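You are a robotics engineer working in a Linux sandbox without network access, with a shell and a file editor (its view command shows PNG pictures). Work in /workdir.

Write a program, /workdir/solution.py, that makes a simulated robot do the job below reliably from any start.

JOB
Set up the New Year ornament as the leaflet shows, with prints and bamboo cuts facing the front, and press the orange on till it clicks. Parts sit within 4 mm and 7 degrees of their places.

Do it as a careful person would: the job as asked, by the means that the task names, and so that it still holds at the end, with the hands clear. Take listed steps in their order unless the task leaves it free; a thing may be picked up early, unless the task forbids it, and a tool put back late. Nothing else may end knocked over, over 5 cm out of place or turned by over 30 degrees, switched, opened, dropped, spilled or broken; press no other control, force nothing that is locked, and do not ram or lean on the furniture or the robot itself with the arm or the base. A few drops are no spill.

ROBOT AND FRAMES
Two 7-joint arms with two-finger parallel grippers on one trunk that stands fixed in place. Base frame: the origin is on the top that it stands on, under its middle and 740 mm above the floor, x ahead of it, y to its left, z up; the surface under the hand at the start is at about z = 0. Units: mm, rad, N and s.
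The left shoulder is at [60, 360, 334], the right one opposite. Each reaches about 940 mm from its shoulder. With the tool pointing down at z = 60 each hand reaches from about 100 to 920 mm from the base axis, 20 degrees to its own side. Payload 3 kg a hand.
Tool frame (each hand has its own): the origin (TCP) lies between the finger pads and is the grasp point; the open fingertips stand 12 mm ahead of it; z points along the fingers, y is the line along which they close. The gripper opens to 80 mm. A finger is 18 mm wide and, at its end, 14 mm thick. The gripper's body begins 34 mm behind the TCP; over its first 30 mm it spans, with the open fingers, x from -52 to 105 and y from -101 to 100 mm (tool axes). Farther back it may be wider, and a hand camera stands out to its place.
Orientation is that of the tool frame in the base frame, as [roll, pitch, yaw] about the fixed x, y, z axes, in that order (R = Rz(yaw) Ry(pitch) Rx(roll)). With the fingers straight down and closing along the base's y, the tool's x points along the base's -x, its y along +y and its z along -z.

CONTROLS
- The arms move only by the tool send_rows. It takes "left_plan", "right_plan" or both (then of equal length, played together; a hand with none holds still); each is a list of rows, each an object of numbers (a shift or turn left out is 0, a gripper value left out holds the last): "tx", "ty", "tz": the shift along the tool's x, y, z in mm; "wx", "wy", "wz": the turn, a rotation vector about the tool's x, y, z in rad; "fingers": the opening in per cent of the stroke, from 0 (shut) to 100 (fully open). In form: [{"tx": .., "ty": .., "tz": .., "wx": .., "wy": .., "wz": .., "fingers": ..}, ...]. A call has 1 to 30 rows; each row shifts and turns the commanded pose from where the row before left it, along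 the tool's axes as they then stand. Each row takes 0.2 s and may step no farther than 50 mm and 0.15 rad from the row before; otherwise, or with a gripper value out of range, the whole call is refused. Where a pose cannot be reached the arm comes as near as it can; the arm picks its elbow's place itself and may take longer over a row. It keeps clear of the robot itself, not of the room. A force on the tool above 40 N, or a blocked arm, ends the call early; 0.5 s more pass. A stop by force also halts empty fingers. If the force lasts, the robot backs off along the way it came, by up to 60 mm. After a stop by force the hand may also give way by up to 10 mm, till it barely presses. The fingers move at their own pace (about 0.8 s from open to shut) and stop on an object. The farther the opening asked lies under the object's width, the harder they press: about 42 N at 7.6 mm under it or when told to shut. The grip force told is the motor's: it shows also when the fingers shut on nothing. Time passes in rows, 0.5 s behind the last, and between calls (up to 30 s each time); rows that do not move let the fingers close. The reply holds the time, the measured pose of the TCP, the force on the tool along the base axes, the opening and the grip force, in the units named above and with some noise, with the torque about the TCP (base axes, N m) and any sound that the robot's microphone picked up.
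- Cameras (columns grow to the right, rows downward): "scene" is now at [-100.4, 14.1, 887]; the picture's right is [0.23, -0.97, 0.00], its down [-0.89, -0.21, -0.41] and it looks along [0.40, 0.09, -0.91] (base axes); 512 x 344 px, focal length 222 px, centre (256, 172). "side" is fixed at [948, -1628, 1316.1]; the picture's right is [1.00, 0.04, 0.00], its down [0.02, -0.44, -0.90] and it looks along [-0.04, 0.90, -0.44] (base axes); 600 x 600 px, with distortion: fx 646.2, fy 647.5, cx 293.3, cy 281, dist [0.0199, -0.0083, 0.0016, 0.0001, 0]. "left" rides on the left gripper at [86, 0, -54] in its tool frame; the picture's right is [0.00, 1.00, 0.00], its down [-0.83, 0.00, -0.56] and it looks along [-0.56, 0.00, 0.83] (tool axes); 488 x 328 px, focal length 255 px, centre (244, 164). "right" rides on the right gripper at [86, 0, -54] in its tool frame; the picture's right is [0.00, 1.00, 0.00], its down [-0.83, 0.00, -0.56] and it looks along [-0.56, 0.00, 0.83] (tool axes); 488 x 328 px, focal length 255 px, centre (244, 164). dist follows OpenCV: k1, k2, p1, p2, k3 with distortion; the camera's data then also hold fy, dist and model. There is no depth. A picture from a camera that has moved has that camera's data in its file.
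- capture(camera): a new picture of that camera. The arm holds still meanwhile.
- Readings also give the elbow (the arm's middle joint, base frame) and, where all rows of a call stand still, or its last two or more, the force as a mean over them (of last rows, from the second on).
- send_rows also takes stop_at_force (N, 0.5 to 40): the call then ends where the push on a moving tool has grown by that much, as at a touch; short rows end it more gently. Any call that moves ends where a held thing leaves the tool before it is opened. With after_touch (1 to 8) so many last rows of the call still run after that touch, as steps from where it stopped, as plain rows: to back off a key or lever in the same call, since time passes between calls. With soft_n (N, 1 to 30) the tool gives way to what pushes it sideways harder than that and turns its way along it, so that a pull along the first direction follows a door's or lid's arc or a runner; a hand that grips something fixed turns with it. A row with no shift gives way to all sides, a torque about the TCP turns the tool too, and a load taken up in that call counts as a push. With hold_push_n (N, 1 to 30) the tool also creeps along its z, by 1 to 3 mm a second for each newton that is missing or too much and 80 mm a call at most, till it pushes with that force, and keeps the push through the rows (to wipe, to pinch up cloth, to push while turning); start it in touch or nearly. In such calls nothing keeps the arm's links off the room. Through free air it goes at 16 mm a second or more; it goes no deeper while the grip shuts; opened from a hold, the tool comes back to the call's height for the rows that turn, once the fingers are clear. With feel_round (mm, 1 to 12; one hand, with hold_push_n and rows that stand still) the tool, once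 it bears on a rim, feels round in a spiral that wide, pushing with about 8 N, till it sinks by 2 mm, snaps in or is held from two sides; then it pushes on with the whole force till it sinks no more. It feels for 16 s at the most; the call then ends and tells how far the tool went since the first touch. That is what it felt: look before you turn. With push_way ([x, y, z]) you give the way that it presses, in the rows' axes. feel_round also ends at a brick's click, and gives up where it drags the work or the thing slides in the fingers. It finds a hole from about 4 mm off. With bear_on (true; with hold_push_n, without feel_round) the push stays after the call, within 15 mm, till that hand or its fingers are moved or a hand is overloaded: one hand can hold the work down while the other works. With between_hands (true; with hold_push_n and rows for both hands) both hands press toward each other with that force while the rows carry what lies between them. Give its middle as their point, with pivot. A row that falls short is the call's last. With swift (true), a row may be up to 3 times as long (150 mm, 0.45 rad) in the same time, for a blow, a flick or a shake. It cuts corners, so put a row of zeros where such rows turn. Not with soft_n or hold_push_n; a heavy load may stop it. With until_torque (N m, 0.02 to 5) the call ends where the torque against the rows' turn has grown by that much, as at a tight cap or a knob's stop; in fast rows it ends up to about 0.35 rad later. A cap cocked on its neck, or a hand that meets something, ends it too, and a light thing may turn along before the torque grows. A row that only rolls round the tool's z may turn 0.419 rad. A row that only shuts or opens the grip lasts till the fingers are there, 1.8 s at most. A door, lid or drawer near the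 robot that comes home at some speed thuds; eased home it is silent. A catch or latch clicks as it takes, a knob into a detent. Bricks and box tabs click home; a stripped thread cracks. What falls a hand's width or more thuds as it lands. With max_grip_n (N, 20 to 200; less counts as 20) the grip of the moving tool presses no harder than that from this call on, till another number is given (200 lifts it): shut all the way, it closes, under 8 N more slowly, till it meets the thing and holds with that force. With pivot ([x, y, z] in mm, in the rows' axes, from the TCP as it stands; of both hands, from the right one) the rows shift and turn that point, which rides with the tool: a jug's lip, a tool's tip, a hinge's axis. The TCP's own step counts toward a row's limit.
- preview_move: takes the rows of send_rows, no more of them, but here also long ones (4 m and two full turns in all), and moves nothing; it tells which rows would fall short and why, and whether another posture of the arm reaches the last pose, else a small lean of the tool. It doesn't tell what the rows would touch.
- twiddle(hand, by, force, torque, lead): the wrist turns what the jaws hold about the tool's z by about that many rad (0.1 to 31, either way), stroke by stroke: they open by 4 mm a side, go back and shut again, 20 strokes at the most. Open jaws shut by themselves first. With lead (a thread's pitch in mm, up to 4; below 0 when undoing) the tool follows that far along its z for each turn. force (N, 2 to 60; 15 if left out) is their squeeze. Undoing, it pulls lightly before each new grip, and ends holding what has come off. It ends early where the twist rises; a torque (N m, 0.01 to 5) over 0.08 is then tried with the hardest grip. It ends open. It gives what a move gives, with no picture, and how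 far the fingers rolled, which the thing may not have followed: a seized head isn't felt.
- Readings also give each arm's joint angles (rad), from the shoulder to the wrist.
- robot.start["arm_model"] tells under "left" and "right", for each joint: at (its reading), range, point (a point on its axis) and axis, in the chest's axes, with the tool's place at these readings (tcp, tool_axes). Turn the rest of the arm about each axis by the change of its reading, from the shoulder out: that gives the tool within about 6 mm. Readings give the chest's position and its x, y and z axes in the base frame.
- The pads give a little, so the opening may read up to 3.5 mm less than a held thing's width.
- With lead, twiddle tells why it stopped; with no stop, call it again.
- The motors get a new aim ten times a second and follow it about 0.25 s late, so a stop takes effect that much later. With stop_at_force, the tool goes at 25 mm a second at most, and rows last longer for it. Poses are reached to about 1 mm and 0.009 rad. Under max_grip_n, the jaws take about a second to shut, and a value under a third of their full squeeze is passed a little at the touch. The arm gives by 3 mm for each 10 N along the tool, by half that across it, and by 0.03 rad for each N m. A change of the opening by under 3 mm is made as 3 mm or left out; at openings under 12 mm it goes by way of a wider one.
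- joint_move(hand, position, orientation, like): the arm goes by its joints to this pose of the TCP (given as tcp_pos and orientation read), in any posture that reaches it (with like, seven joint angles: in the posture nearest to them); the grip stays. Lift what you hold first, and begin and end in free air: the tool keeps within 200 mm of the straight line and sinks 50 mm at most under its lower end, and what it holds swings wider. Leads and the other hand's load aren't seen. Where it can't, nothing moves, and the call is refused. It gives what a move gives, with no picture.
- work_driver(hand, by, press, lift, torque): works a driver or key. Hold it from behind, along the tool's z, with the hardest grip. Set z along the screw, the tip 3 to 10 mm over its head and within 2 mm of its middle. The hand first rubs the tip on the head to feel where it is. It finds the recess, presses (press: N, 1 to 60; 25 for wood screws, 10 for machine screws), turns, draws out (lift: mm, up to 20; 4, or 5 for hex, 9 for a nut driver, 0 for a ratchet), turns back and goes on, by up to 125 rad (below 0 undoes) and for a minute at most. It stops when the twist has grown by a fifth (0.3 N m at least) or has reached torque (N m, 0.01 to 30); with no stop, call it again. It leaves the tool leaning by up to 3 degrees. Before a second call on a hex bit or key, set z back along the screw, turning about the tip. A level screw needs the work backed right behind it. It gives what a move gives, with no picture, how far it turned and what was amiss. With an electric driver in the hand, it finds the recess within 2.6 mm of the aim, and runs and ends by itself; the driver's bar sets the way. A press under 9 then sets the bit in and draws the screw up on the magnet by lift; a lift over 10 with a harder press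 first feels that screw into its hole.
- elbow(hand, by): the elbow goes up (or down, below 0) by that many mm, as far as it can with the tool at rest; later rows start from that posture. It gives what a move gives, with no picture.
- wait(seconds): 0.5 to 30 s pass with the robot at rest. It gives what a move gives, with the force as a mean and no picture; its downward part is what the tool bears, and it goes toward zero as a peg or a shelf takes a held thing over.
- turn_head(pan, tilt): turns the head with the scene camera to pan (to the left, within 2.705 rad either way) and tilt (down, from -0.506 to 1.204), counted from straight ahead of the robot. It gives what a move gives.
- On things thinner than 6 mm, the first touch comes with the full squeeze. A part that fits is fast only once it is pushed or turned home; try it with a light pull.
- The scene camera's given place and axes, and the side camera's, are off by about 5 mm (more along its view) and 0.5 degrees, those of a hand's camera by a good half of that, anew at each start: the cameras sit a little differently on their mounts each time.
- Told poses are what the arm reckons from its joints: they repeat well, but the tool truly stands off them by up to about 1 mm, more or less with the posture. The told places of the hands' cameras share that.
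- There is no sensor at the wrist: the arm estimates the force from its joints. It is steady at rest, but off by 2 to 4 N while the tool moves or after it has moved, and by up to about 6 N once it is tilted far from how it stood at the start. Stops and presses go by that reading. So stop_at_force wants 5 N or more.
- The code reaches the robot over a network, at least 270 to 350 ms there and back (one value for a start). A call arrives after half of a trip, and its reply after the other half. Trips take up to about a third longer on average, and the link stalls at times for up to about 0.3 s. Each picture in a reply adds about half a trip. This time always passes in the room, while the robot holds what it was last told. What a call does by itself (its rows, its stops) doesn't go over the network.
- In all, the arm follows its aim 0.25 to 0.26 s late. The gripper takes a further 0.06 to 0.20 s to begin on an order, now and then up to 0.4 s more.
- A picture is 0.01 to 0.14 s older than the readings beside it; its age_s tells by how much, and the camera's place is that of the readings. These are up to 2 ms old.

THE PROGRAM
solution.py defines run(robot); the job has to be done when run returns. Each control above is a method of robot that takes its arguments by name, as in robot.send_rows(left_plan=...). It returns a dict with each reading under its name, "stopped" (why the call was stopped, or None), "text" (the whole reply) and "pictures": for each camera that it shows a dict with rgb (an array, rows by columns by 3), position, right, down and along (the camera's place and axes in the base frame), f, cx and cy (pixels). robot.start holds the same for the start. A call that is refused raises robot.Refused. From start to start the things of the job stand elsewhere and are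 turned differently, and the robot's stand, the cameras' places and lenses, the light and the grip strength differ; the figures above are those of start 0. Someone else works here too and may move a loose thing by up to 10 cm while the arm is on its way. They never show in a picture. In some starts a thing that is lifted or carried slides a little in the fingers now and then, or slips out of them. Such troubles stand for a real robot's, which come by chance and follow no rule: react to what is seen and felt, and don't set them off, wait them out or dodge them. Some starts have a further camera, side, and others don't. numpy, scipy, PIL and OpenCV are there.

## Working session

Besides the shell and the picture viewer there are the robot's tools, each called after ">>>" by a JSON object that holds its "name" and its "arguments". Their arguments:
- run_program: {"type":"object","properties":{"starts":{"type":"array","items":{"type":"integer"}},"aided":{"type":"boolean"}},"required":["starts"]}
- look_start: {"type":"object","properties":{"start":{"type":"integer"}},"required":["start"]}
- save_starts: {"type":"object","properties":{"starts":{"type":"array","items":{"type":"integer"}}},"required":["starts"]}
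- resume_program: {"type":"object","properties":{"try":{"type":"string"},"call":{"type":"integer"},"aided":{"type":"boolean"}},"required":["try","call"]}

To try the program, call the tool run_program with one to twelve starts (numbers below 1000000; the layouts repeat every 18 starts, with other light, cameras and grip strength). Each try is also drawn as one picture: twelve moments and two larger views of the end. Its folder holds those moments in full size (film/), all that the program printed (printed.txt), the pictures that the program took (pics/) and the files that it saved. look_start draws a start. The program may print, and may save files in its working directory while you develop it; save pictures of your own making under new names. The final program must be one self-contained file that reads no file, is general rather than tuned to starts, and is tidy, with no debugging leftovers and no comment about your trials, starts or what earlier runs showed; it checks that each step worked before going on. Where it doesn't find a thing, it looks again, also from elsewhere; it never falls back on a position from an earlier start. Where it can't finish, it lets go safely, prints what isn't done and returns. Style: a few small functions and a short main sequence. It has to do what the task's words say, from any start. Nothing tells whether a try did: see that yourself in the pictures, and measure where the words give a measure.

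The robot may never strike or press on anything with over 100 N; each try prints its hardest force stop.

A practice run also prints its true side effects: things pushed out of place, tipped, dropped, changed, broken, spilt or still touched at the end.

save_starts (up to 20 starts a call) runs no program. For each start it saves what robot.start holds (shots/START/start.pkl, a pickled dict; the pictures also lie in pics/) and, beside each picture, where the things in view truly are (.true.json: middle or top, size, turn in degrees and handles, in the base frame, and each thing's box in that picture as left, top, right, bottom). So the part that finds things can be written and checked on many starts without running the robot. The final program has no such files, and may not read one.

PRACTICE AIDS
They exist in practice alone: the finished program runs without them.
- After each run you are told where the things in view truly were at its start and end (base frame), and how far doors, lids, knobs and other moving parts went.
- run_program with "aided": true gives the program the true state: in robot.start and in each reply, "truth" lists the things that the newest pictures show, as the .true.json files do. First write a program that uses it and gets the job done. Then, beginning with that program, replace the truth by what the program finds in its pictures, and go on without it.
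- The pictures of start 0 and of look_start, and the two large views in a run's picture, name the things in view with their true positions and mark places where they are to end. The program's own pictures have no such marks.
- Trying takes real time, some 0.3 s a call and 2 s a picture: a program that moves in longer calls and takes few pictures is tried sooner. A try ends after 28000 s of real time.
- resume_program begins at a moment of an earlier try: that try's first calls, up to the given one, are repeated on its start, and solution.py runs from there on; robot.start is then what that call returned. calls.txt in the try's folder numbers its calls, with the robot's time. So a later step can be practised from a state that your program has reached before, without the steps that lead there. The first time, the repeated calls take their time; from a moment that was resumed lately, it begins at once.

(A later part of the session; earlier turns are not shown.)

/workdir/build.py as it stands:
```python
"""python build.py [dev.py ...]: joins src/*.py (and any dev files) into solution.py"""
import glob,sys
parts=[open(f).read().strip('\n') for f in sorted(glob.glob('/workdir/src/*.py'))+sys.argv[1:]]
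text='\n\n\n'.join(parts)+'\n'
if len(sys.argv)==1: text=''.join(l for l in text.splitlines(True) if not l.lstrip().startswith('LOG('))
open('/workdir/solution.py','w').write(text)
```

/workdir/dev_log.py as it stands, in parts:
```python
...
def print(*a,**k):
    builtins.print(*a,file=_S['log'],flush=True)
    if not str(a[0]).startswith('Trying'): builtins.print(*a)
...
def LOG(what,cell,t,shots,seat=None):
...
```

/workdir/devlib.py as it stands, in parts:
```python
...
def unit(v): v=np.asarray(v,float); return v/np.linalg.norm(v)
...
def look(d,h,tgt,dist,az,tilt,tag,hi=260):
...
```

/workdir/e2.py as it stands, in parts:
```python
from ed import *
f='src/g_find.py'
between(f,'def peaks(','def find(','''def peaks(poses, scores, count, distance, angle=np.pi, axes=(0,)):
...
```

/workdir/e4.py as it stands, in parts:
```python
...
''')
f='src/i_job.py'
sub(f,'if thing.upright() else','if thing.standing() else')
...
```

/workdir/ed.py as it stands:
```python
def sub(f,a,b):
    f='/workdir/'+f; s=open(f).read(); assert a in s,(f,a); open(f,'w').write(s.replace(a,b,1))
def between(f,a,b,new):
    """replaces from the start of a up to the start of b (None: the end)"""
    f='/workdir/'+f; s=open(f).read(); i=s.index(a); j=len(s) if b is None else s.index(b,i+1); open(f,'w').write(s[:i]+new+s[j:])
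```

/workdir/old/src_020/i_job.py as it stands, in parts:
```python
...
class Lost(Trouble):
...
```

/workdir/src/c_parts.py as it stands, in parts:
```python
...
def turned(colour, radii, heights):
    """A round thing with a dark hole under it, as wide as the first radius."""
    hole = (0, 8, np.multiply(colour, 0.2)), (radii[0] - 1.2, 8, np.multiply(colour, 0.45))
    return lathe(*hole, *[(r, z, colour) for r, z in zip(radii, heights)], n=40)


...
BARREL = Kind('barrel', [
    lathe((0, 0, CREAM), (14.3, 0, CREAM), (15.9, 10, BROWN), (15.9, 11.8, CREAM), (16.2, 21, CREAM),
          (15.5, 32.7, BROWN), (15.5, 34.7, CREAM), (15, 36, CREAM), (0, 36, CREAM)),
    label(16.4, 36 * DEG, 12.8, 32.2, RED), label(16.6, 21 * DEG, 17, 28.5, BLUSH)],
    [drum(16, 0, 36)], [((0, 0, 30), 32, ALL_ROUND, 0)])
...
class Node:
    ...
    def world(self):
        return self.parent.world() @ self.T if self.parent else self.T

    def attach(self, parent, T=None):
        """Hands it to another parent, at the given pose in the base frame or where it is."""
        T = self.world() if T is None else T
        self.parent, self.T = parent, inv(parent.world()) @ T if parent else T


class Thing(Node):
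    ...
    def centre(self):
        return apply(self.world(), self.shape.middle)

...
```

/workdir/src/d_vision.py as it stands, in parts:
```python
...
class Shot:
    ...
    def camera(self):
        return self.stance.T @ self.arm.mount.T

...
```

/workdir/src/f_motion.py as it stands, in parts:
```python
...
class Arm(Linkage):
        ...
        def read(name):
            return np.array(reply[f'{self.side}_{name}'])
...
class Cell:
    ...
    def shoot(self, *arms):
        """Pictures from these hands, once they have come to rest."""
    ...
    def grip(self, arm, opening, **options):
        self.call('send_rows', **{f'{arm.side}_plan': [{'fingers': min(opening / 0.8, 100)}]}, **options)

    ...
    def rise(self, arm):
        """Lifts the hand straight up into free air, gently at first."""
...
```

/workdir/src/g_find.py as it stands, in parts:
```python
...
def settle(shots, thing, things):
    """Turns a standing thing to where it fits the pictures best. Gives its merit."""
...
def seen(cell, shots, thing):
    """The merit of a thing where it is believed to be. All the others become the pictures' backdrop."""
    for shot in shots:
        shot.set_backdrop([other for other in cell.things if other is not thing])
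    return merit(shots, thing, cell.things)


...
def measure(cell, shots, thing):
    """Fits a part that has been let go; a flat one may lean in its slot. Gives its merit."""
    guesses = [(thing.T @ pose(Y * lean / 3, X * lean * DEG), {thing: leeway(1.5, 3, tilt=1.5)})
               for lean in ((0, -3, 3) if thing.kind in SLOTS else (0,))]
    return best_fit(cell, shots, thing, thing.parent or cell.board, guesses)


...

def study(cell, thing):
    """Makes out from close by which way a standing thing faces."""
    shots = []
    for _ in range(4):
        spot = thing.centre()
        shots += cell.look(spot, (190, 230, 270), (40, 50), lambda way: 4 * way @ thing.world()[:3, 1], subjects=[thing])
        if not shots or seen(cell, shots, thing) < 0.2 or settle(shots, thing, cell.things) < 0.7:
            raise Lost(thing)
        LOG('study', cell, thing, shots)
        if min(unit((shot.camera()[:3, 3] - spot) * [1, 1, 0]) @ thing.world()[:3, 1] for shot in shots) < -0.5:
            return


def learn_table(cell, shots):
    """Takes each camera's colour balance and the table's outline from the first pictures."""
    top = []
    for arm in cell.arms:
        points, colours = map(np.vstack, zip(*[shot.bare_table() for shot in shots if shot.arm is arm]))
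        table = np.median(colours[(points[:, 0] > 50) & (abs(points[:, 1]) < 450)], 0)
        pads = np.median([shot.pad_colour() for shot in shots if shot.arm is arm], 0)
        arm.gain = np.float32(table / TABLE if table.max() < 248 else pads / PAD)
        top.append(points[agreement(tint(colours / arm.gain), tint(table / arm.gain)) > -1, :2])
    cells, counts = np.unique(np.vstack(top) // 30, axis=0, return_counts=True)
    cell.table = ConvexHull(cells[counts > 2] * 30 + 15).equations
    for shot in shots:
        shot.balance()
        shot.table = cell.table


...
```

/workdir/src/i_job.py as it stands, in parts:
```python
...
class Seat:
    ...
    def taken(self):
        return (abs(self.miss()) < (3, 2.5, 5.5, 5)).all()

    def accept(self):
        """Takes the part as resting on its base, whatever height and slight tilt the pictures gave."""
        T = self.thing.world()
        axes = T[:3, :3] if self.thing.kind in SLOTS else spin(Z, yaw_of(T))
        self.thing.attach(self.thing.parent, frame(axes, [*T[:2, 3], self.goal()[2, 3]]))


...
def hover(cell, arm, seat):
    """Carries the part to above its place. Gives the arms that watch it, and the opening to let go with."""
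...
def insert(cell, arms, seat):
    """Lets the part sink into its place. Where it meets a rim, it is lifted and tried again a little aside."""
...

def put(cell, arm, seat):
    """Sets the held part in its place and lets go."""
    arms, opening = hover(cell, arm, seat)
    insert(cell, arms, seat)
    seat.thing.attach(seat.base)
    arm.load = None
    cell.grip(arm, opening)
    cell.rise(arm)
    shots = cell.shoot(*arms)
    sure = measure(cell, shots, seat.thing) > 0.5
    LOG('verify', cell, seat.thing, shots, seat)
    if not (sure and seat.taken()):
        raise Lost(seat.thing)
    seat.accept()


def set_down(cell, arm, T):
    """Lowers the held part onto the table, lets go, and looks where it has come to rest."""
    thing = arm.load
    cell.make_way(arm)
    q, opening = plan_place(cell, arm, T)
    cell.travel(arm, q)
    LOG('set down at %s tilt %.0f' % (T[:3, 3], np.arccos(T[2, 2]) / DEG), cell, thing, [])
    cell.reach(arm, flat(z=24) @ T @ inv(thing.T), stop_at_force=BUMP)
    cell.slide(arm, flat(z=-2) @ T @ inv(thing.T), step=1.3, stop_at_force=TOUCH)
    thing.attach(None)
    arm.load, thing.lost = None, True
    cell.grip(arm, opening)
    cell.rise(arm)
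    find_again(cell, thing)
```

```bash
cd /workdir && export OMP_NUM_THREADS=1 OPENBLAS_NUM_THREADS=1 && cat > e1.py <<'E'
from ed import *
between('src/g_find.py','def study(','def learn_table(','''def front_view(cell, thing):
    back = thing.world()[:3, 1]
    return cell.look(thing.centre(), (190, 230, 270), (40, 50), lambda towards: 4 * towards @ back, subjects=[thing])


def from_front(shots, thing):
    """Those of the pictures that show a thing's front."""
    return [shot for shot in shots if unit(shot.camera()[:3, 3] - thing.centre()) @ thing.world()[:3, 1] < -0.33]


def study(cell, thing):
    """Makes out from close by which way a standing thing faces."""
    shots = []
    for _ in range(4):
        shots += front_view(cell, thing)
        if not shots or seen(cell, shots, thing) < 0.2 or settle(shots, thing, cell.things) < 0.7:
            raise Lost(thing)
        LOG('study', cell, thing, shots)
        if from_front(shots, thing):
            return


''')
between('src/i_job.py','def put(','def set_down(','''def verify(cell, arms, seat):
    """Checks that a part stays in its place once it is let go. Only the barrel's front tells how it is turned."""
    shots, thing = cell.shoot(*arms), seat.thing
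    sure = measure(cell, shots, thing) > 0.5
    if sure and thing.kind is BARREL:
        if shots := from_front(shots, thing) or from_front(front_view(cell, thing), thing):
            sure = measure(cell, shots, thing) > 0.5 and settle(shots, thing, cell.things) > 0.5
    LOG('verify', cell, thing, shots, seat)
    if not (sure and seat.taken()):
        raise Lost(thing)
    seat.accept()


def put(cell, arm, seat):
    """Sets the held part in its place and lets go."""
    arms, opening = hover(cell, arm, seat)
    insert(cell, arms, seat)
    seat.thing.attach(seat.base)
    arm.load = None
    cell.grip(arm, opening)
    cell.rise(arm)
    verify(cell, arms, seat)


''')
E
python e1.py; cat > t84.py <<'E'
import glob,re,numpy as np
for f in sorted(glob.glob('runs/02[3-9]*/log.txt')):
    L=open(f).read().split('\n')
    for i,l in enumerate(L):
        m=re.match(r'\s+guesses \[(.*)\]',l)
        if m:
            g=np.array(m[1].split(),float)
            if len(g)>1 and g[1:].max()>g[0]+9.5: print(f[5:16],g.astype(int),re.sub(r' c\d+ t\d+| [lr]\d\.\d+/\d+|merit \S+','',L[i+1])[:150])
E
python t84.py
```

```text
023_start0/ [ 43   4 104 104  74]  21 screen watch  miss [ 0.8 99.2  0.5  0.3] err [-0.2  0.  -6.4] yaw 0 tilt 1/1 slip [ 0.  0. -0.  0.  0.  0.]
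023_start0/ [ 86 106 107 106 106]  25 screen watch  miss [ 2.3 18.2  0.2  0.4] err [ 0.2 -0.3 -0.4] yaw 0 tilt 0/0 slip [ 1.2  0.1 -6.9 -0.   0.1  0.1]
023_start1/ [15 11 61 42 79]  16 screen watch  miss [ 0.5 98.2  0.1  0.1] err [ 0.2 -0.4 -8.4] yaw -0 tilt 0/0 slip [ 0. -0. -0.  0.  0.  0.]
023_start1/ [ 72 116 117  68  66]  17 screen watch  miss [ 1.2 47.   0.2  0.2] err [ 0.2 -1.   0.4] yaw -1 tilt 0/0 slip [ 2.2 -0.  -8.1  0.  -0.2 -0. ]
023_start1/ [70 81 80 74 69]  67 orange watch  miss [ 2.4 28.8  0.1  0. ] err [-3.2  0.5  0.5] yaw -0 tilt 0/0 slip [  2.3   0.3  -1.7  -3.4  -0.  -19.6]
023_start1/ [ 63 104  61  61  63]  70 orange watch  miss [2.1 8.5 0.2 0. ] err [-0.8 -0.   0.2] yaw 0 tilt 0/1 slip [  0.    0.3  -0.7  -3.4  -0.1 -19.6]
023_start1/ [27 32 37 32 25] 132 barrel watch  miss [0.7 1.  0.7 0.1] err [-0.4  0.1  0. ] yaw -1 tilt 1/0 slip [ 0.5 -0.  -0.1 -0.  -0.   0. ]
023_start11 [68 72 51 84 82]  21 screen watch  miss [ 0.7 98.9  1.6  0.1] err [ 1.2  1.1 -7.7] yaw 0 tilt 2/0 slip [ 0.  0. -0.  0.  0.  0.]
023_start11 [19 34 35 35 35]  22 screen watch  miss [ 1.4 45.6  1.8  0. ] err [ 0.2  0.4 -0. ] yaw -0 tilt 2/2 slip [-0.6  0.1 -8.6 -0.   1.8  0.1]
023_start11 [81 93 93 92 94]  53 fan watch  miss [ 0.5 23.2  0.2  0. ] err [0.1 0.1 0.9] yaw 0 tilt 0/0 slip [ 0.8 -0.  -1.  -0.  -0.1  0. ]
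023_start11 [ 94 111  93  96  84]  65 small mochi watch  miss [0.6 0.6 1.8 0. ] err [ 0.  -0.  -0.5] yaw 0 tilt 2/0 slip [-0.   0.   0.  -0.   1.5 -0. ]
023_start12 [38 81 36]  40 screen verify  miss [ 0.7 -0.1  3.6  0. ] err [ 0.3  0.1 -0.7] yaw 0 tilt 4/3 
023_start12 [71 67 87 77 75] 101 small mochi watch  miss [  0.7 106.4   3.1   0. ] err [-0.3 -2.5 -6.7] yaw 0 tilt 3/1 slip [-0.  0.  0.  0.  0.  0.]
023_start12 [12 35 35 36  7] 103 small mochi watch  miss [ 2.2 17.6  4.   0. ] err [ 0.3 -0.4 -0.5] yaw -0 tilt 4/4 slip [ 3.   0.  -5.  -0.1  3.8  0.1]
023_start12 [ 84 115 114 111 117] 117 orange watch  miss [ 2.5 92.4  0.5  0. ] err [-1.1 -1.4  1.1] yaw -0 tilt 1/1 slip [-0.  0. -0.  0.  0.  0.]
023_start12 [ 93 104 105 105 103] 118 orange watch  miss [ 2.  26.7  0.5  0. ] err [-0.2 -1.8  0.4] yaw 0 tilt 1/0 slip [ 0.2 -2.5 -0.   6.6 -0.3 39.2]
023_start12 [58 54 70 78 64] 121 orange watch  miss [ 5.3 -3.2  0.7  0. ] err [ 0.3 -5.9 -4.4] yaw -0 tilt 1/0 slip [ 5.6 -2.5  4.6  6.5 -0.6 39.3]
023_start12 [-33 -28 -20 -22 -24] 142 tub watch  miss [ 13.8 118.    3.1   0. ] err [-140.1  147.8  127.9] yaw -0 tilt 3/165 slip [ 0. -0.  0.  0.  0.  0.]
023_start12 [ 48 120 120 120 113] 229 bamboo watch  miss [ 2.9 99.6  0.3 14.3] err [ 1.2 -0.4 -0.2] yaw -1 tilt 0/0 slip [-0.  0.  0.  0.  0.  0.]
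023_start12 [112 127 128 127 127] 249 bamboo watch  miss [  1.  100.6   0.8   2.1] err [ 0.2 -0.4 -0.1] yaw -2 tilt 1/1 slip [-0.   0.  -0.1  1.1  0.6 -1.4]
023_start12 [109 124 123 122 122] 269 bamboo watch  miss [  1.1 101.4   0.9   2.6] err [-0.1 -0.9 -0.4] yaw -1 tilt 1/1 slip [ 0.1  0.  -0.1  2.8  1.1 -3.4]
023_start12 [ 46  37 135 134 134] 301 bamboo watch  miss [  4.2 101.1   0.8   1.2] err [ 0.5 -2.6 -0.6] yaw -1 tilt 1/1 slip [ 0. -0. -0.  0.  0.  0.]
023_start13 [11 26 17 33 17]  16 screen watch  miss [  0.6 103.    0.2   0.1] err [ 0.7  0.6 -2.6] yaw -0 tilt 0/0 slip [-0. -0. -0.  0.  0.  0.]
023_start13 [ 41  42 132 132 132]  26 tray watch  miss [  0.6 103.2   0.8   0.2] err [ 0.3 -0.4  0.4] yaw -0 tilt 1/1 slip [0. 0. 0. 0. 0. 0.]
023_start13 [ 92 122 122 119 123]  53 fan watch  miss [ 1.  38.6  3.   0.3] err [-0.3 -0.4  0.2] yaw 0 tilt 3/3 slip [-3.4  0.  -1.  -0.   3.1  0.1]
023_start13 [118 131 130 130 123]  63 small mochi watch  miss [ 0.3 27.1  0.7  0. ] err [0.1 0.1 0. ] yaw 0 tilt 1/0 slip [ 0.1 -0.  -0.  -0.   0.7 -0. ]
023_start13 [ 90 118 118 118 120]  73 orange watch  miss [ 2.3 29.5  0.6  0. ] err [ 1.1 -0.1  1.2] yaw 0 tilt 1/1 slip [ 2.  -0.  -1.1  0.  -0.3 -0. ]
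023_start14 [-15  -3  50  -4  40]  16 screen watch  miss [  0.6 100.4   0.4   0. ] err [ 1.  -0.4 -6.1] yaw -0 tilt 0/0 slip [ 0. -0. -0.  0.  0.  0.]
023_start14 [28 39 37 59 32]  17 screen watch  miss [ 0.5 43.8  0.1  0.2] err [ 0.1  0.1 -0.7] yaw -0 tilt 0/0 slip [ 1.1  0.1 -5.8 -0.   0.   0.1]
023_start14 [ 85  99 102 103 101]  58 fan watch  miss [10.1 62.2  4.6  0.1] err [4.9 0.1 2.7] yaw 0 tilt 5/0 slip [ 0. -0. -0.  0.  0.  0.]
023_start14 [ 93 117 116 117 118]  59 fan watch  miss [ 9.  36.   4.4  0.5] err [0.4 0.2 0.5] yaw -0 tilt 4/5 slip [-2.9 -0.   2.  -0.  -4.4  0.1]
023_start14 [ 91 135  92]  64 fan verify  miss [0.9 0.2 3.8 0.3] err [-0.   0.4 -0.2] yaw 0 tilt 4/3 
023_start14 [ 95 106 103  78 106]  73 small mochi watch  miss [0.7 0.7 1.5 0. ] err [ 0.1  0.2 -0.4] yaw 0 tilt 1/0 slip [ 0.1  0.  -0.   0.   1.5  0.1]
023_start14 [ 88  -3 102] 
023_start16 [103 116 117 117 115]  58 small mochi watch  miss [ 0.9 11.8  1.8  0. ] err [ 0.1  0.9 -0.3] yaw 0 tilt 2/0 slip [ 0.1 -0.  -0.2 -0.   1.8 -0.1]
023_start16 [ 84  61 101  60  61]  69 orange watch  miss [ 1.3 13.   0.4  0. ] err [-0.1  0.7 -0.3] yaw 0 tilt 0/1 slip [ 0.5 -0.4 -1.1  3.5 -0.1 19.7]
023_start16 [59 66 66 71 72] 123 barrel watch  miss [ 1.1 29.7  1.2  0.9] err [-0.2 -0.3  0.7] yaw 3 tilt 1/0 slip [ 1.1 -0.  -0.6  0.4  1.1 -0.6]
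023_start2/ [ 40  42 132 132  83]  26 tray watch  miss [  3.9 103.    3.3   0.2] err [-0.6  0.1  0.1] yaw 0 tilt 3/3 slip [ 0. -0.  0.  0.  0.  0.]
023_start2/ [52 71 71 70 71]  56 small mochi watch  miss [  0.6 112.    1.7   0. ] err [ 0.3 -0.2 -0.1] yaw -0 tilt 2/3 slip [ 0. -0.  0.  0.  0.  0.]
023_start2/ [ 91 112 111 112 114]  66 orange watch  miss [ 2.7 92.3  0.3  0. ] err [-2.7 -0.1  1. ] yaw -0 tilt 0/0 slip [ 0. -0. -0.  0.  0.  0.]
023_start2/ [ 70 103 106 104 104]  67 orange watch  miss [ 2.2 26.5  0.1  0. ] err [-0.1 -0.1 -0.7] yaw -0 tilt 0/1 slip [ -1.9   0.9   1.3  -3.6   0.3 -19.7]
023_start2/ [ 91  91 109  91  91] 138 plaque watch  miss [ 0.1 15.4  0.2  0. ] err [-0.9 -0.2 -0.6] yaw -0 tilt 0/0 slip [ 0.   0.   0.4  0.  -0.2 -0.1]
023_start3/ [17 47 45 45 -3]  21 screen watch  miss [  1.1 107.9   0.2   0.3] err [-0.4 -0.1  2.3] yaw -0 tilt 0/0 slip [ 0.  0. -0.  0.  0.  0.]
023_start3/ [70 87 91 71 60] 139 plaque watch  miss [ 0.6 33.6  2.4  0.4] err [-0.5 -1.6  1.6] yaw -0 tilt 2/1 slip [-1.6  0.  -1.8 -0.   2.8  0.1]
023_start5/ [-11  -2  -7  -2  11]  16 screen watch  miss [ 0.9 98.1  0.5  0.1] err [-0.1 -0.4 -8.4] yaw -0 tilt 0/0 slip [ 0. -0. -0.  0.  0.  0.]
023_start5/ [27 44 44 43 44]  17 screen watch  miss [ 0.7 45.3  0.1  0.4] err [-0.1  0.3 -0.2] yaw -1 tilt 0/0 slip [ 1.1  0.  -7.8 -0.  -0.1  0. ]
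023_start5/ [ 95 106 106 104 109]  66 orange watch  miss [ 2.6 71.7  0.6  0. ] err [0.2 1.5 0.5] yaw -0 tilt 1/0 slip [0. 0. 0. 0. 0. 0.]
023_start7/ [58 62 60 54 70]  21 screen watch  miss [  1.1 100.9   0.3   0.3] err [-0.1  0.2 -4.7] yaw -0 tilt 0/0 slip [-0.  0.  0.  0.  0.  0.]
023_start7/ [ 83 125 124  81  82]  23 screen watch  miss [ 1.8 24.6  0.2  0.3] err [-0.9  0.5  0. ] yaw 0 tilt 0/0 slip [ 0.9 -0.  -5.2  0.   0.2 -0. ]
023_start7/ [ 79 104 104 125 100] 150 barrel watch  miss [  0.2 107.8   0.3   0.3] err [0.6 1.3 0.8] yaw -1 tilt 0/0 slip [ 0.  0. -0.  0.  0.  0.]
023_start8/ [-51 -45 -56 -28 -45]  16 screen watch  miss [  0.9 110.1   0.3   0.5] err [0.7 0.5 3.6] yaw -0 tilt 0/0 slip [ 0.  0. -0.  0.  0.  0.]
023_start8/ [68 88 88 88 88]  17 screen watch  miss [ 0.8 35.2  0.5  0.5] err [-0.9  0.1  0.6] yaw 0 tilt 0/1 slip [-1.7 -0.1  2.3  0.   0.3 -0.1]
023_start8/ [117 124 124 127 125]  58 small mochi watch  miss [ 0.9 11.7  0.6  0. ] err [ 0.2 -0.1 -0.4] yaw 0 tilt 1/0 slip [ 0.1 -0.  -0.  -0.   0.6 -0. ]
023_start8/ [40 48 51 51 47] 124 barrel watch  miss [2.7 1.7 2.  0.4] err [ 1.5 -0.5  0.7] yaw -0 tilt 2/0 slip [ 2.2 -0.  -0.9 -0.1  2.2  0.3]
023_start8/ [87 90 98 95 98] 132 plaque watch  miss [ 1.3 15.6  1.1  0.1] err [-0.4  0.2 -0.4] yaw -0 tilt 1/0 slip [ 0.3  0.  -0.3  0.   1.1  0.1]
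025_start58 [23 36 22 96 94]  16 screen watch  miss [  1.8 100.3   0.5   0.2]  slip [ 0. -0. -0.  0.  0.  0.]
025_start58 [ 89 127 126 127 127]  17 screen watch  miss [ 0.6 44.2  0.6  0.4]  slip [ 1.7 -0.  -5.5 -0.  -0.5 -0. ]
025_start58 [10 20 25 14 26]  65 small mochi watch  miss [ 0.7 -4.4  4.8  0. ]  slip [ 2.1 -0.   5.3 -0.  -4.9  0.1]
025_start58 [34 48 48 49 37]  66 small mochi watch  miss [ 3.4 15.9  0.5  0. ]  slip [-0.7 -0.   0.2 -0.  -5.1  0.2]
025_start58 [13 21 10  5 29]  69 small mochi watch  miss [ 1.5 -4.6  4.1  0. ]  slip [ 1.9 -0.   6.7 -0.  -8.7  0.4]
025_start58 [25 56 -4  4  3]  72 small mochi watch  miss [ 1.  -1.4  0.2  0. ]  slip [ 0.2 -0.   8.5 -0.  -8.9  0.4]
025_start58 [14 34 79 78 79] 156 plaque watch  miss [  4.4 105.1   0.4   0.4]  slip [ 0. -0.  0.  0.  0.  0.]
025_start60 [48 45 71 93 76]  19 screen watch  miss [ 1.6 97.3  0.5  0. ]  slip [0. 0. 0. 0. 0. 0.]
025_start60 [59 95 94 80 95]  20 screen watch  miss [ 0.4 47.2  0.4  0.2]  slip [ 2.1  0.  -7.8 -0.  -0.3  0. ]
025_start60 [117  66 136]  24 screen verify  miss [0.6 0.2 2.3 0.1]  
025_start60 [62 85 84 55 87] 134 plaque watch  miss [  2.  105.4   0.7   0. ]  slip [ 0. -0.  0.  0.  0.  0.]
025_start61 [ 97 107  99  76  83]  65 small mochi watch  miss [0.3 0.9 0.8 0. ]  slip [ 0.3 -0.  -0.1 -0.   1.  -0. ]
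025_start61 [67 66 83 94 74]  75 orange watch  miss [ 5.2 -4.2  0.4  0. ]  slip [  6.2   0.1   4.3  -3.4  -0.3 -19.5]
025_start61 [-13   3  -2   5 -29] 121 bamboo watch  miss [  1.5 101.1   0.7   4.7]  slip [-0. -0.  0.  0.  0.  0.]
025_start61 [-22  -9 -35 -43 -23] 123 bamboo watch  miss [  2.4 103.    1.9   7.5]  slip [ 1.8 -0.2 -0.3 -5.4  1.9  4.8]
025_start61 [ 79 130 130 131 132] 133 bamboo watch  miss [  2.4 105.5   1.5   8.4]  slip [ 0.4  0.   1.2  4.   0.1 -4.8]
025_start63 [58 64 80 36 64]  16 screen watch  miss [  0.4 102.8   0.4   0.1]  slip [-0. -0. -0.  0.  0.  0.]
025_start63 [ 47  37 138 138 138]  29 tray watch  miss [  5.9 106.3   3.3   0.1]  slip [-0. -0.  0.  0.  0.  0.]
025_start63 [ 55  80 138 138 138]  30 tray watch  miss [ 1.  21.   2.4  0.1]  slip [-0.4 -0.   5.6 -0.  -1.9  0.3]
025_start63 [76 86 88 86 88]  51 fan watch  miss [ 2.9 21.9  1.5  0.1]  slip [0.8 0.  0.2 0.  1.5 0. ]
025_start63 [77 92 92 93 92]  71 fan watch  miss [ 3.4 39.   1.3  0.2]  slip [-0.2  0.  -0.8  0.   0.1 -0.1]
025_start63 [71 80 81 80 82]  91 orange watch  miss [ 1.7 25.7  0.4  0. ]  slip [-1.1 -0.2  1.8  3.4 -0.3 19.5]
025_start63 [ 68 108 106  54  68]  92 orange watch  miss [ 0.1 13.2  0.4  0. ]  slip [-1.2 -0.2  0.7  3.4 -0.4 19.5]
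025_start64 [12 18 38  7 77]  16 screen watch  miss [ 3.6 99.   1.9  0. ]  slip [ 0.  0. -0.  0.  0.  0.]
025_start64 [ 66 117 116  54 117]  17 screen watch  miss [ 3.2 47.2  1.8  0.3]  slip [ 1.9  0.  -6.4  0.  -1.8  0. ]
025_start64 [ 98  84 123]  51 fan verify  miss [0.5 0.3 3.4 0. ]  
025_start64 [46 55 55 54 61]  70 orange watch  miss [ 5.9 -3.6  0.2  0. ]  slip [ 6.8 -0.   3.7 -0.   0.3 -0.1]
025_start66 [58 39 39 33 99]  21 screen watch  miss [  5.9 106.4   1.8   0.3]  slip [ 0. -0.  0.  0.  0.  0.]
025_start66 [24 13 38 37 36]  22 screen watch  miss [ 2.3 39.7  0.7  0.1]  slip [ 1.7  0.1 -0.9 -0.  -0.2  0.1]
025_start66 [37 36 58 71 64]  28 screen watch  miss [16.8 24.6  4.   0.2]  slip [-7.1  0.1 -3.  -0.1 -3.2  0.2]
025_start66 [107 122 121 122 116]  69 small mochi watch  miss [ 0.7 12.5  1.   0. ]  slip [-0.2 -0.   0.1 -0.   1.  -0. ]
025_start66 [ 90 112 122 121 122]  77 orange watch  miss [ 3.  90.8  0.7  0. ]  slip [-0. -0.  0.  0.  0.  0.]
025_start66 [111 125 117 117 125]  79 orange watch  miss [ 0.9 11.   0.3  0. ]  slip [ -0.7   1.1   0.3  -3.3  -0.1 -19.6]
025_start66 [71 82 79 81 55] 150 plaque watch  miss [  0.3 104.8   0.2   0.1]  slip [-0. -0.  0.  0.  0.  0.]
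025_start68 [-3 18  3  2 12]  16 screen watch  miss [  2.4 102.9   0.    0.2]  slip [0. 0. 0. 0. 0. 0.]
025_start68 [23 20 20 50 51]  17 screen watch  miss [ 2.1 40.8  1.   0.2]  slip [ 3.3  0.  -2.8  0.  -0.4  0. ]
025_start68 [39 60 31 30 30]  18 screen watch  miss [ 1.6 22.1  0.4  0.1]  slip [ 2.3  0.  -3.2  0.  -0.3 -0. ]
025_start68 [ 7 14 29 32 29]  20 screen watch  miss [ 2.3 21.6  0.2  0.5]  slip [ 0.7  0.  -3.6  0.   0.1  0. ]
025_start68 [35 33 33 61 27]  22 screen watch  miss [ 2.4 -0.1  0.7  0.2]  slip [ 2.2  0.1 -3.2 -0.   0.1  0.1]
025_start68 [43 62 63 64 62]  69 small mochi watch  miss [  0.6 112.8   1.9   0. ]  slip [-0.  0. -0.  0.  0.  0.]
025_start68 [123 132 133 132 133]  91 tub watch  miss [ 1.1 11.5  0.9  0. ]  slip [-0.7  0.   0.7  0.1  0.8  0.1]
025_start68 [66 95 95 92 94] 190 barrel watch  miss [  1.7 106.8   2.3   1.9]  slip [0. 0. 0. 0. 0. 0.]
025_start69 [23 30 79 42 28]  16 screen watch  miss [ 1.5 97.6  0.9  0.1]  slip [ 0.  0. -0.  0.  0.  0.]
025_start69 [ 59 107 106 106  58]  17 screen watch  miss [ 0.6 46.3  1.2  0.3]  slip [ 3.1 -0.  -7.2 -0.  -1.1 -0. ]
025_start69 [59 73 74 75 73]  68 orange watch  miss [ 2.7 28.5  0.2  0. ]  slip [  2.    0.4  -1.6  -3.5  -0.  -19.7]
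025_start69 [56 56 56 57 96]  69 orange watch  miss [ 2.3 11.4  0.2  0. ]  slip [ -0.4   0.4  -0.8  -3.6   0.2 -19.8]
025_start71 [31 90 55 56 83]  16 screen watch  miss [  0.8 103.5   0.7   0.5]  slip [-0.  0. -0.  0.  0.  0.]
025_start71 [104 136 137 132 130]  17 screen watch  miss [ 0.7 42.1  0.6  0.4]  slip [ 1.8 -0.1 -3.2  0.  -0.5 -0.1]
025_start71 [64 66 74 68 67]  59 small mochi watch  miss [  0.2 112.3   0.3   0. ]  slip [-0. -0.  0.  0.  0.  0.]
025_start71 [ 89  80  80  67 104]  71 orange watch  miss [ 0.9 12.4  0.1  0. ]  slip [ 0.7 -0.4 -0.8  5.2  0.2 29.4]
025_start71 [62 70 70 68 81]  73 orange watch  miss [ 3.8 -6.2  0.3  0. ]  slip [-2.3 -0.4  7.8  5.2  0.5 29.3]
025_start71 [108 117 117 118 114]  89 tub watch  miss [  1.7 147.1   2.8   0. ]  slip [ 0. -0.  0.  0.  0.  0.]
025_start71 [67 74 78 74 75] 145 plaque watch  miss [ 0.8 15.3  2.6  0.1]  slip [-1.   0.   1.   0.   2.5  0.1]
025_start72 [45 94 35 81 74]  21 screen watch  miss [  0.9 109.6   0.3   0.1]  slip [ 0.  0. -0.  0.  0.  0.]
025_start72 [ 94 106  79  78  78]  65 small mochi watch  miss [0.6 0.3 2.3 0. ]  slip [ 0.1 -0.  -0.1 -0.   2.2 -0. ]
025_start72 [56 43 70 43 70] 121 bamboo watch  miss [3.2 1.2 0.5 0.2]  slip [-2.3  0.   1.4  0.5 -0.4  0.4]
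025_start72 [54 74 69 75 74] 122 bamboo watch  miss [ 3.  32.2  0.7  2.2]  slip [ 0.1 -0.  -0.   2.1  0.7  1.7]
025_start72 [46 66 66 52 66] 125 bamboo watch  miss [0.7 1.1 0.1 0.3]  slip [-0.6 -0.   0.3  2.2  0.7  1.8]
025_start74 [35 62 65 63 63]  16 screen watch  miss [ 6.9 97.8  1.1  0.5]  slip [-0.  0. -0.  0.  0.  0.]
025_start74 [ 66 117 126 137 145]  17 screen watch  miss [ 7.2 45.7  1.1  0.3]  slip [-5.  -0.1 -8.7  0.   0.  -0.1]
025_start74 [57 68 68 68 63]  69 orange watch  miss [ 2.2 13.6  0.3  0. ]  slip [  2.4   0.2  -1.7  -3.4  -0.3 -19.7]
025_start74 [67 87 55 53 85]  72 orange watch  miss [2.9 7.9 0.4 0. ]  slip [  0.1   0.2  -0.6  -3.4  -0.4 -19.7]
025_start74 [ 91 100 101 101  49]  73 orange watch  miss [ 1.4 10.9  0.1  0. ]  slip [ -0.9   0.2  -0.1  -3.4  -0.1 -19.6]
025_start74 [ 84 103 102 102 103] 116 tub watch  miss [  2.1 126.6   0.7   0. ]  slip [-2.  -0.  -0.1 -3.4 -0.4 -9.4]
025_start74 [14 16 49 48 51] 124 tub watch  miss [ 11.9 122.6  12.2   0. ]  slip [ 0. -0.  0.  0.  0.  0.]
025_start74 [48 83 82 82 82] 125 tub watch  miss [  3.1 131.   12.4   0. ]  slip [  3.8  -0.6  -4.1  -0.3 -12.2 -10. ]
025_start77 [58 64 72 69 67]  16 screen watch  miss [  0.4 100.3   0.3   0.1]  slip [-0. -0.  0.  0.  0.  0.]
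025_start77 [49 61 61 61 62]  17 screen watch  miss [ 0.6 43.   0.4  0. ]  slip [ 0.9 -0.  -4.9 -0.  -0.1 -0. ]
025_start77 [84 95 67 71 71]  60 small mochi watch  miss [0.6 0.6 1.6 0. ]  slip [-0.1 -0.   0.1 -0.   1.6 -0. ]
026_start73 [71 77 36 10 90]  16 screen watch  miss [  3.1 103.2   1.    0.3]  slip [ 0. -0. -0.  0.  0.  0.]
026_start73 [115 118 128 128 128]  18 screen watch  miss [ 3.8 25.4  0.8  0.3]  slip [-4.6  0.1 -5.5 -0.   0.8  0.1]
026_start73 [102 129 129  79 129]  27 tray watch  miss [  1.2 107.9   0.3   3.4]  slip [0. 0. 0. 0. 0. 0.]
026_start73 [67 76 68 75 77]  51 fan watch  miss [1.5 1.8 0.7 0.2]  slip [ 0.9 -0.  -1.4  0.   0.7 -0.1]
026_start73 [77 90 68 90 89]  57 small mochi watch  miss [  0.8 111.7   1.5   0. ]  slip [0. 0. 0. 0. 0. 0.]
026_start73 [67 78 79 60 71]  61 small mochi watch  miss [1.  0.7 1.6 0. ]  slip [ 0.7  0.  -0.1 -3.4  1.9 -9.5]
026_start73 [54 60 71 58 55]  74 orange watch  miss [ 4.  -2.9  0.4  0. ]  slip [ 4.6 -0.7  3.6  6.9 -0.  39.3]
026_start73 [ 89 101 102 102 100]  80 tub watch  miss [  0.9 126.    0.2   0. ]  slip [0. 0. 0. 0. 0. 0.]
026_start73 [ 88  91 108  90  89] 116 tub watch  miss [4.1 1.9 7.9 0. ]  slip [ 0.3  0.  -1.3 -0.1 -8.   0.1]
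026_start73 [68 79 79 80 87] 139 tub watch  miss [7.  8.2 6.7 0. ]  slip [ 0.3  0.  -0.5 -0.1 -1.5  0.1]
026_start73 [ 94 109 107 108 105] 140 tub watch  miss [  1.2 145.4   2.1   0. ]  slip [ 0.2  0.  -0.2 -0.1  0.6  0.1]
026_start75 [58 45 76 94 63]  21 screen watch  miss [ 20.5 100.7   6.2   0.2]  slip [ 0. -0. -0.  0.  0.  0.]
026_start75 [25 21 58 60 59]  23 screen watch  miss [19.2 30.9  6.7  0.8]  slip [-6.9 -0.  -5.9  0.  -6.2 -0.1]
026_start75 [106 131 131 131 130]  72 orange watch  miss [ 3.1 91.8  0.4  0. ]  slip [-0.  0. -0.  0.  0.  0.]
026_start75 [112 122 122  55  61]  76 orange watch  miss [1.  1.8 0.4 0. ]  slip [-0.2 -0.8 -0.3  3.5 -0.  19.6]
026_start75 [68 93 93 93 67] 136 plaque watch  miss [  2.2 104.5   0.4   0.2]  slip [ 0. -0. -0.  0.  0.  0.]
026_start75 [82 98 96 90 95] 137 plaque watch  miss [ 0.8 34.6  1.   0.3]  slip [ 2.1 -0.  -1.2 -0.  -0.9 -0. ]
026_start79 [ 75  85  86  77 100]  21 screen watch  miss [ 1.4 97.1  0.4  0.1]  slip [ 0. -0. -0.  0.  0.  0.]
026_start79 [ 95 139 139 138 139]  22 screen watch  miss [ 0.3 47.   0.8  0.3]  slip [ 2.4  0.  -8.   0.  -0.7 -0. ]
026_start79 [ 93 102 103  93 103]  74 orange watch  miss [ 3.  91.7  0.2  0. ]  slip [ 0. -0. -0.  0.  0.  0.]
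026_start79 [68 66 68 80 68]  78 orange watch  miss [1.1 8.7 0.2 0. ]  slip [-0.4 -1.8  0.5  5.2 -0.4 29.4]
026_start79 [ 91 102 101 102 103] 131 barrel watch  miss [  2.3 108.    0.7   0. ]  slip [-0.  0.  0.  0.  0.  0.]
026_start79 [ 93 107 106 106 108] 142 plaque watch  miss [ 1.8 31.6  0.7  0.1]  slip [-0.9  0.   0.3  0.  -0.8 -0.1]
026_start80 [70 87 67 71 77]  16 screen watch  miss [  1.1 105.1   0.6   0. ]  slip [ 0.  0. -0.  0.  0.  0.]
026_start80 [58 72 71 71 67] 123 barrel watch  miss [  0.9 107.1   0.9   0.2]  slip [-0.  0.  0.  0.  0.  0.]
026_start80 [33 35 37 37 45] 127 barrel watch  miss [1.4 0.5 1.7 0.3]  slip [-0.6  0.   0.4  0.2 -1.7 -0.5]
026_start80 [44 59 59 58 61] 137 plaque watch  miss [ 1.8 -0.2  2.2  0.3]  slip [-0.2 -0.   0.4  0.   2.2 -0.1]
026_start83 [14 49 55 66 53]  21 screen watch  miss [  0.8 104.2   0.3   0.2]  slip [-0. -0.  0.  0.  0.  0.]
026_start83 [43 40 40 40 53]  22 screen watch  miss [ 2.1 41.   0.8  0.3]  slip [ 3.6  0.1 -1.7 -0.  -0.6  0.1]
026_start83 [-7 44 44 42 47]  24 screen watch  miss [ 3.3 22.5  0.2  0.2]  slip [ 0.4 -0.  -2.7  0.   0.2 -0. ]
026_start84 [56 59 64 62 74]  27 screen watch  miss [ 1.8 97.   0.6  0.2]  slip [-0.  0.  0.  0.  0.  0.]
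026_start84 [58 63 68 68 63]  47 large mochi watch  miss [ 2.8 52.2  4.4  0. ]  slip [ 0. -0.  0.  0.  0.  0.]
026_start84 [39 60 60 60 60]  49 large mochi watch  miss [ 2.5 20.7  3.6  0. ]  slip [ 2.9  0.  -4.9  0.  -3.5  0. ]
026_start84 [101 114 117 115 115]  78 orange watch  miss [ 0.7 91.6  0.2  0. ]  slip [0. 0. 0. 0. 0. 0.]
026_start84 [ 82 107 109 108 109] 100 tub watch  miss [  2.1 126.    1.5   0. ]  slip [0. 0. 0. 0. 0. 0.]
026_start84 [62 73 72 73 73] 153 plaque watch  miss [ 2.  31.5  2.1  0.3]  slip [-0.5  0.   0.6 -0.   2.3  0.1]
026_start84 [47 66 66 65 36] 154 plaque watch  miss [ 2.1 17.3  2.2  0.1]  slip [ 0.2  0.  -0.1  0.   0.1  0. ]
026_start85 [ 92  98  95 102 103]  54 fan watch  miss [ 6.  55.   2.2  0.1]  slip [ 0.  0. -0.  0.  0.  0.]
026_start85 [72 83 82 83 83]  55 fan watch  miss [ 4.  41.2  1.8  0.5]  slip [ 2.1  0.  -3.3  0.   1.6  0. ]
026_start85 [ 90 109 109 109 110]  74 orange watch  miss [ 1.3 94.2  0.1  0. ]  slip [ 0.  0. -0.  0.  0.  0.]
026_start85 [101 123 113 116 124] 122 bamboo watch  miss [  0.2 121.3   1.    5. ]  slip [-0. -0. -0.  0.  0.  0.]
026_start86 [25 34 31 39 26]  16 screen watch  miss [  9.7 101.4   4.4   0.5]  slip [-0.  0.  0.  0.  0.  0.]
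026_start86 [56 94 94 94 94]  17 screen watch  miss [ 9.4 43.4  4.2  0.1]  slip [-1.   0.  -4.9  0.  -4.2  0. ]
026_start86 [ 52  47 138 139 139]  27 tray watch  miss [  0.6 101.8   0.9   0.1]  slip [ 0. -0.  0.  0.  0.  0.]
026_start86 [104 116 116 116 115]  67 orange watch  miss [ 2.  91.1  0.3  0. ]  slip [-0. -0. -0.  0.  0.  0.]
026_start86 [62 73 71 72 70]  68 orange watch  miss [ 1.  28.2  0.3  0. ]  slip [ 1.4 -0.8 -0.8  3.5 -0.  19.6]
026_start86 [ 73  73  72  74 100]  74 orange watch  miss [2.1 8.7 0.6 0. ]  slip [-0.4 -0.8 -0.2  3.4 -0.4 19.5]
026_start88 [22 58 59 56 50]  16 screen watch  miss [ 0.5 99.1  0.6  0.3]  slip [-0.  0. -0.  0.  0.  0.]
026_start88 [ 75 116 115 120 115]  17 screen watch  miss [ 0.7 45.   0.3  0.1]  slip [ 1.2 -0.  -7.  -0.   0.1 -0. ]
026_start88 [49 54 57 62 61]  36 large mochi watch  miss [ 1.1 53.6  1.6  0. ]  slip [-0. -0. -0.  0.  0.  0.]
026_start88 [37 58 58 58 58]  37 large mochi watch  miss [ 0.5 34.   1.9  0. ]  slip [ 1.4 -0.  -4.  -0.1  1.9  0.1]
026_start89 [125 138 138 138 137]  18 screen watch  miss [ 0.7 22.5  0.3  0. ]  slip [ 1.1  0.  -1.  -0.  -0.1  0. ]
026_start90 [ 64 117  76]  26 screen verify  miss [0.6 0.5 2.2 0.1]  
026_start90 [ 89  94 107  96 102]  51 fan watch  miss [ 1.6 63.3  0.2  0.4]  slip [ 0. -0.  0.  0.  0.  0.]
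026_start90 [68 82 82 83 82]  52 fan watch  miss [ 1.8 33.1  0.5  0.3]  slip [-3.5  0.   4.   0.   0.7 -0.1]
026_start90 [110 121 121 121 121]  71 orange watch  miss [ 1.1 92.2  0.3  0. ]  slip [-0.  0.  0.  0.  0.  0.]
026_start90 [30 29 38 29 41] 130 barrel watch  miss [ 1.3 -0.3  0.7  9.8]  slip [-1.3  0.1  0.7 -3.4 -0.5  9.2]
026_start90 [43 55 54 28 54] 131 barrel watch  miss [ 2.1 13.2  1.   1.6]  slip [ 0.9  0.1 -0.4 -3.8  0.5 10.5]
026_start90 [30 29 31 39 45] 134 barrel watch  miss [ 1.6 -0.6  0.8  0.7]  slip [-0.6  0.1  0.3 -3.6 -0.3  9.8]
026_start90 [57 69 45 68 69] 140 plaque watch  miss [  1.4 105.4   0.3   0.1]  slip [ 0. -0. -0.  0.  0.  0.]
026_start92 [58 69 51 72 51]  17 screen watch  miss [ 0.9 37.7  0.3  0.3]  slip [ 0.4  0.1  0.4 -0.  -0.3  0.1]
```

```bash
cd /workdir && export OMP_NUM_THREADS=1 OPENBLAS_NUM_THREADS=1 && (python t34.py 1 2 4 > o1.txt 2>&1 & python t34.py 6 9 10 13 15 > o2.txt 2>&1; wait; cat o1.txt o2.txt) && cp -r src old/src_027 && python build.py dev_log.py && wc -l solution.py
```

```text
layout 1
Trying another view, as no clear way.
Trying another view, as no clear way.
Trying another view, as no clear way.
   335 moves, 60 s
layout 2
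   378 moves, 42 s
layout 4
   365 moves, 38 s
layout 6
Trying another view, as no clear way.
   363 moves, 45 s
layout 9
   351 moves, 38 s
layout 10
   355 moves, 41 s
layout 13
   350 moves, 33 s
layout 15
   362 moves, 34 s
2022 solution.py
```

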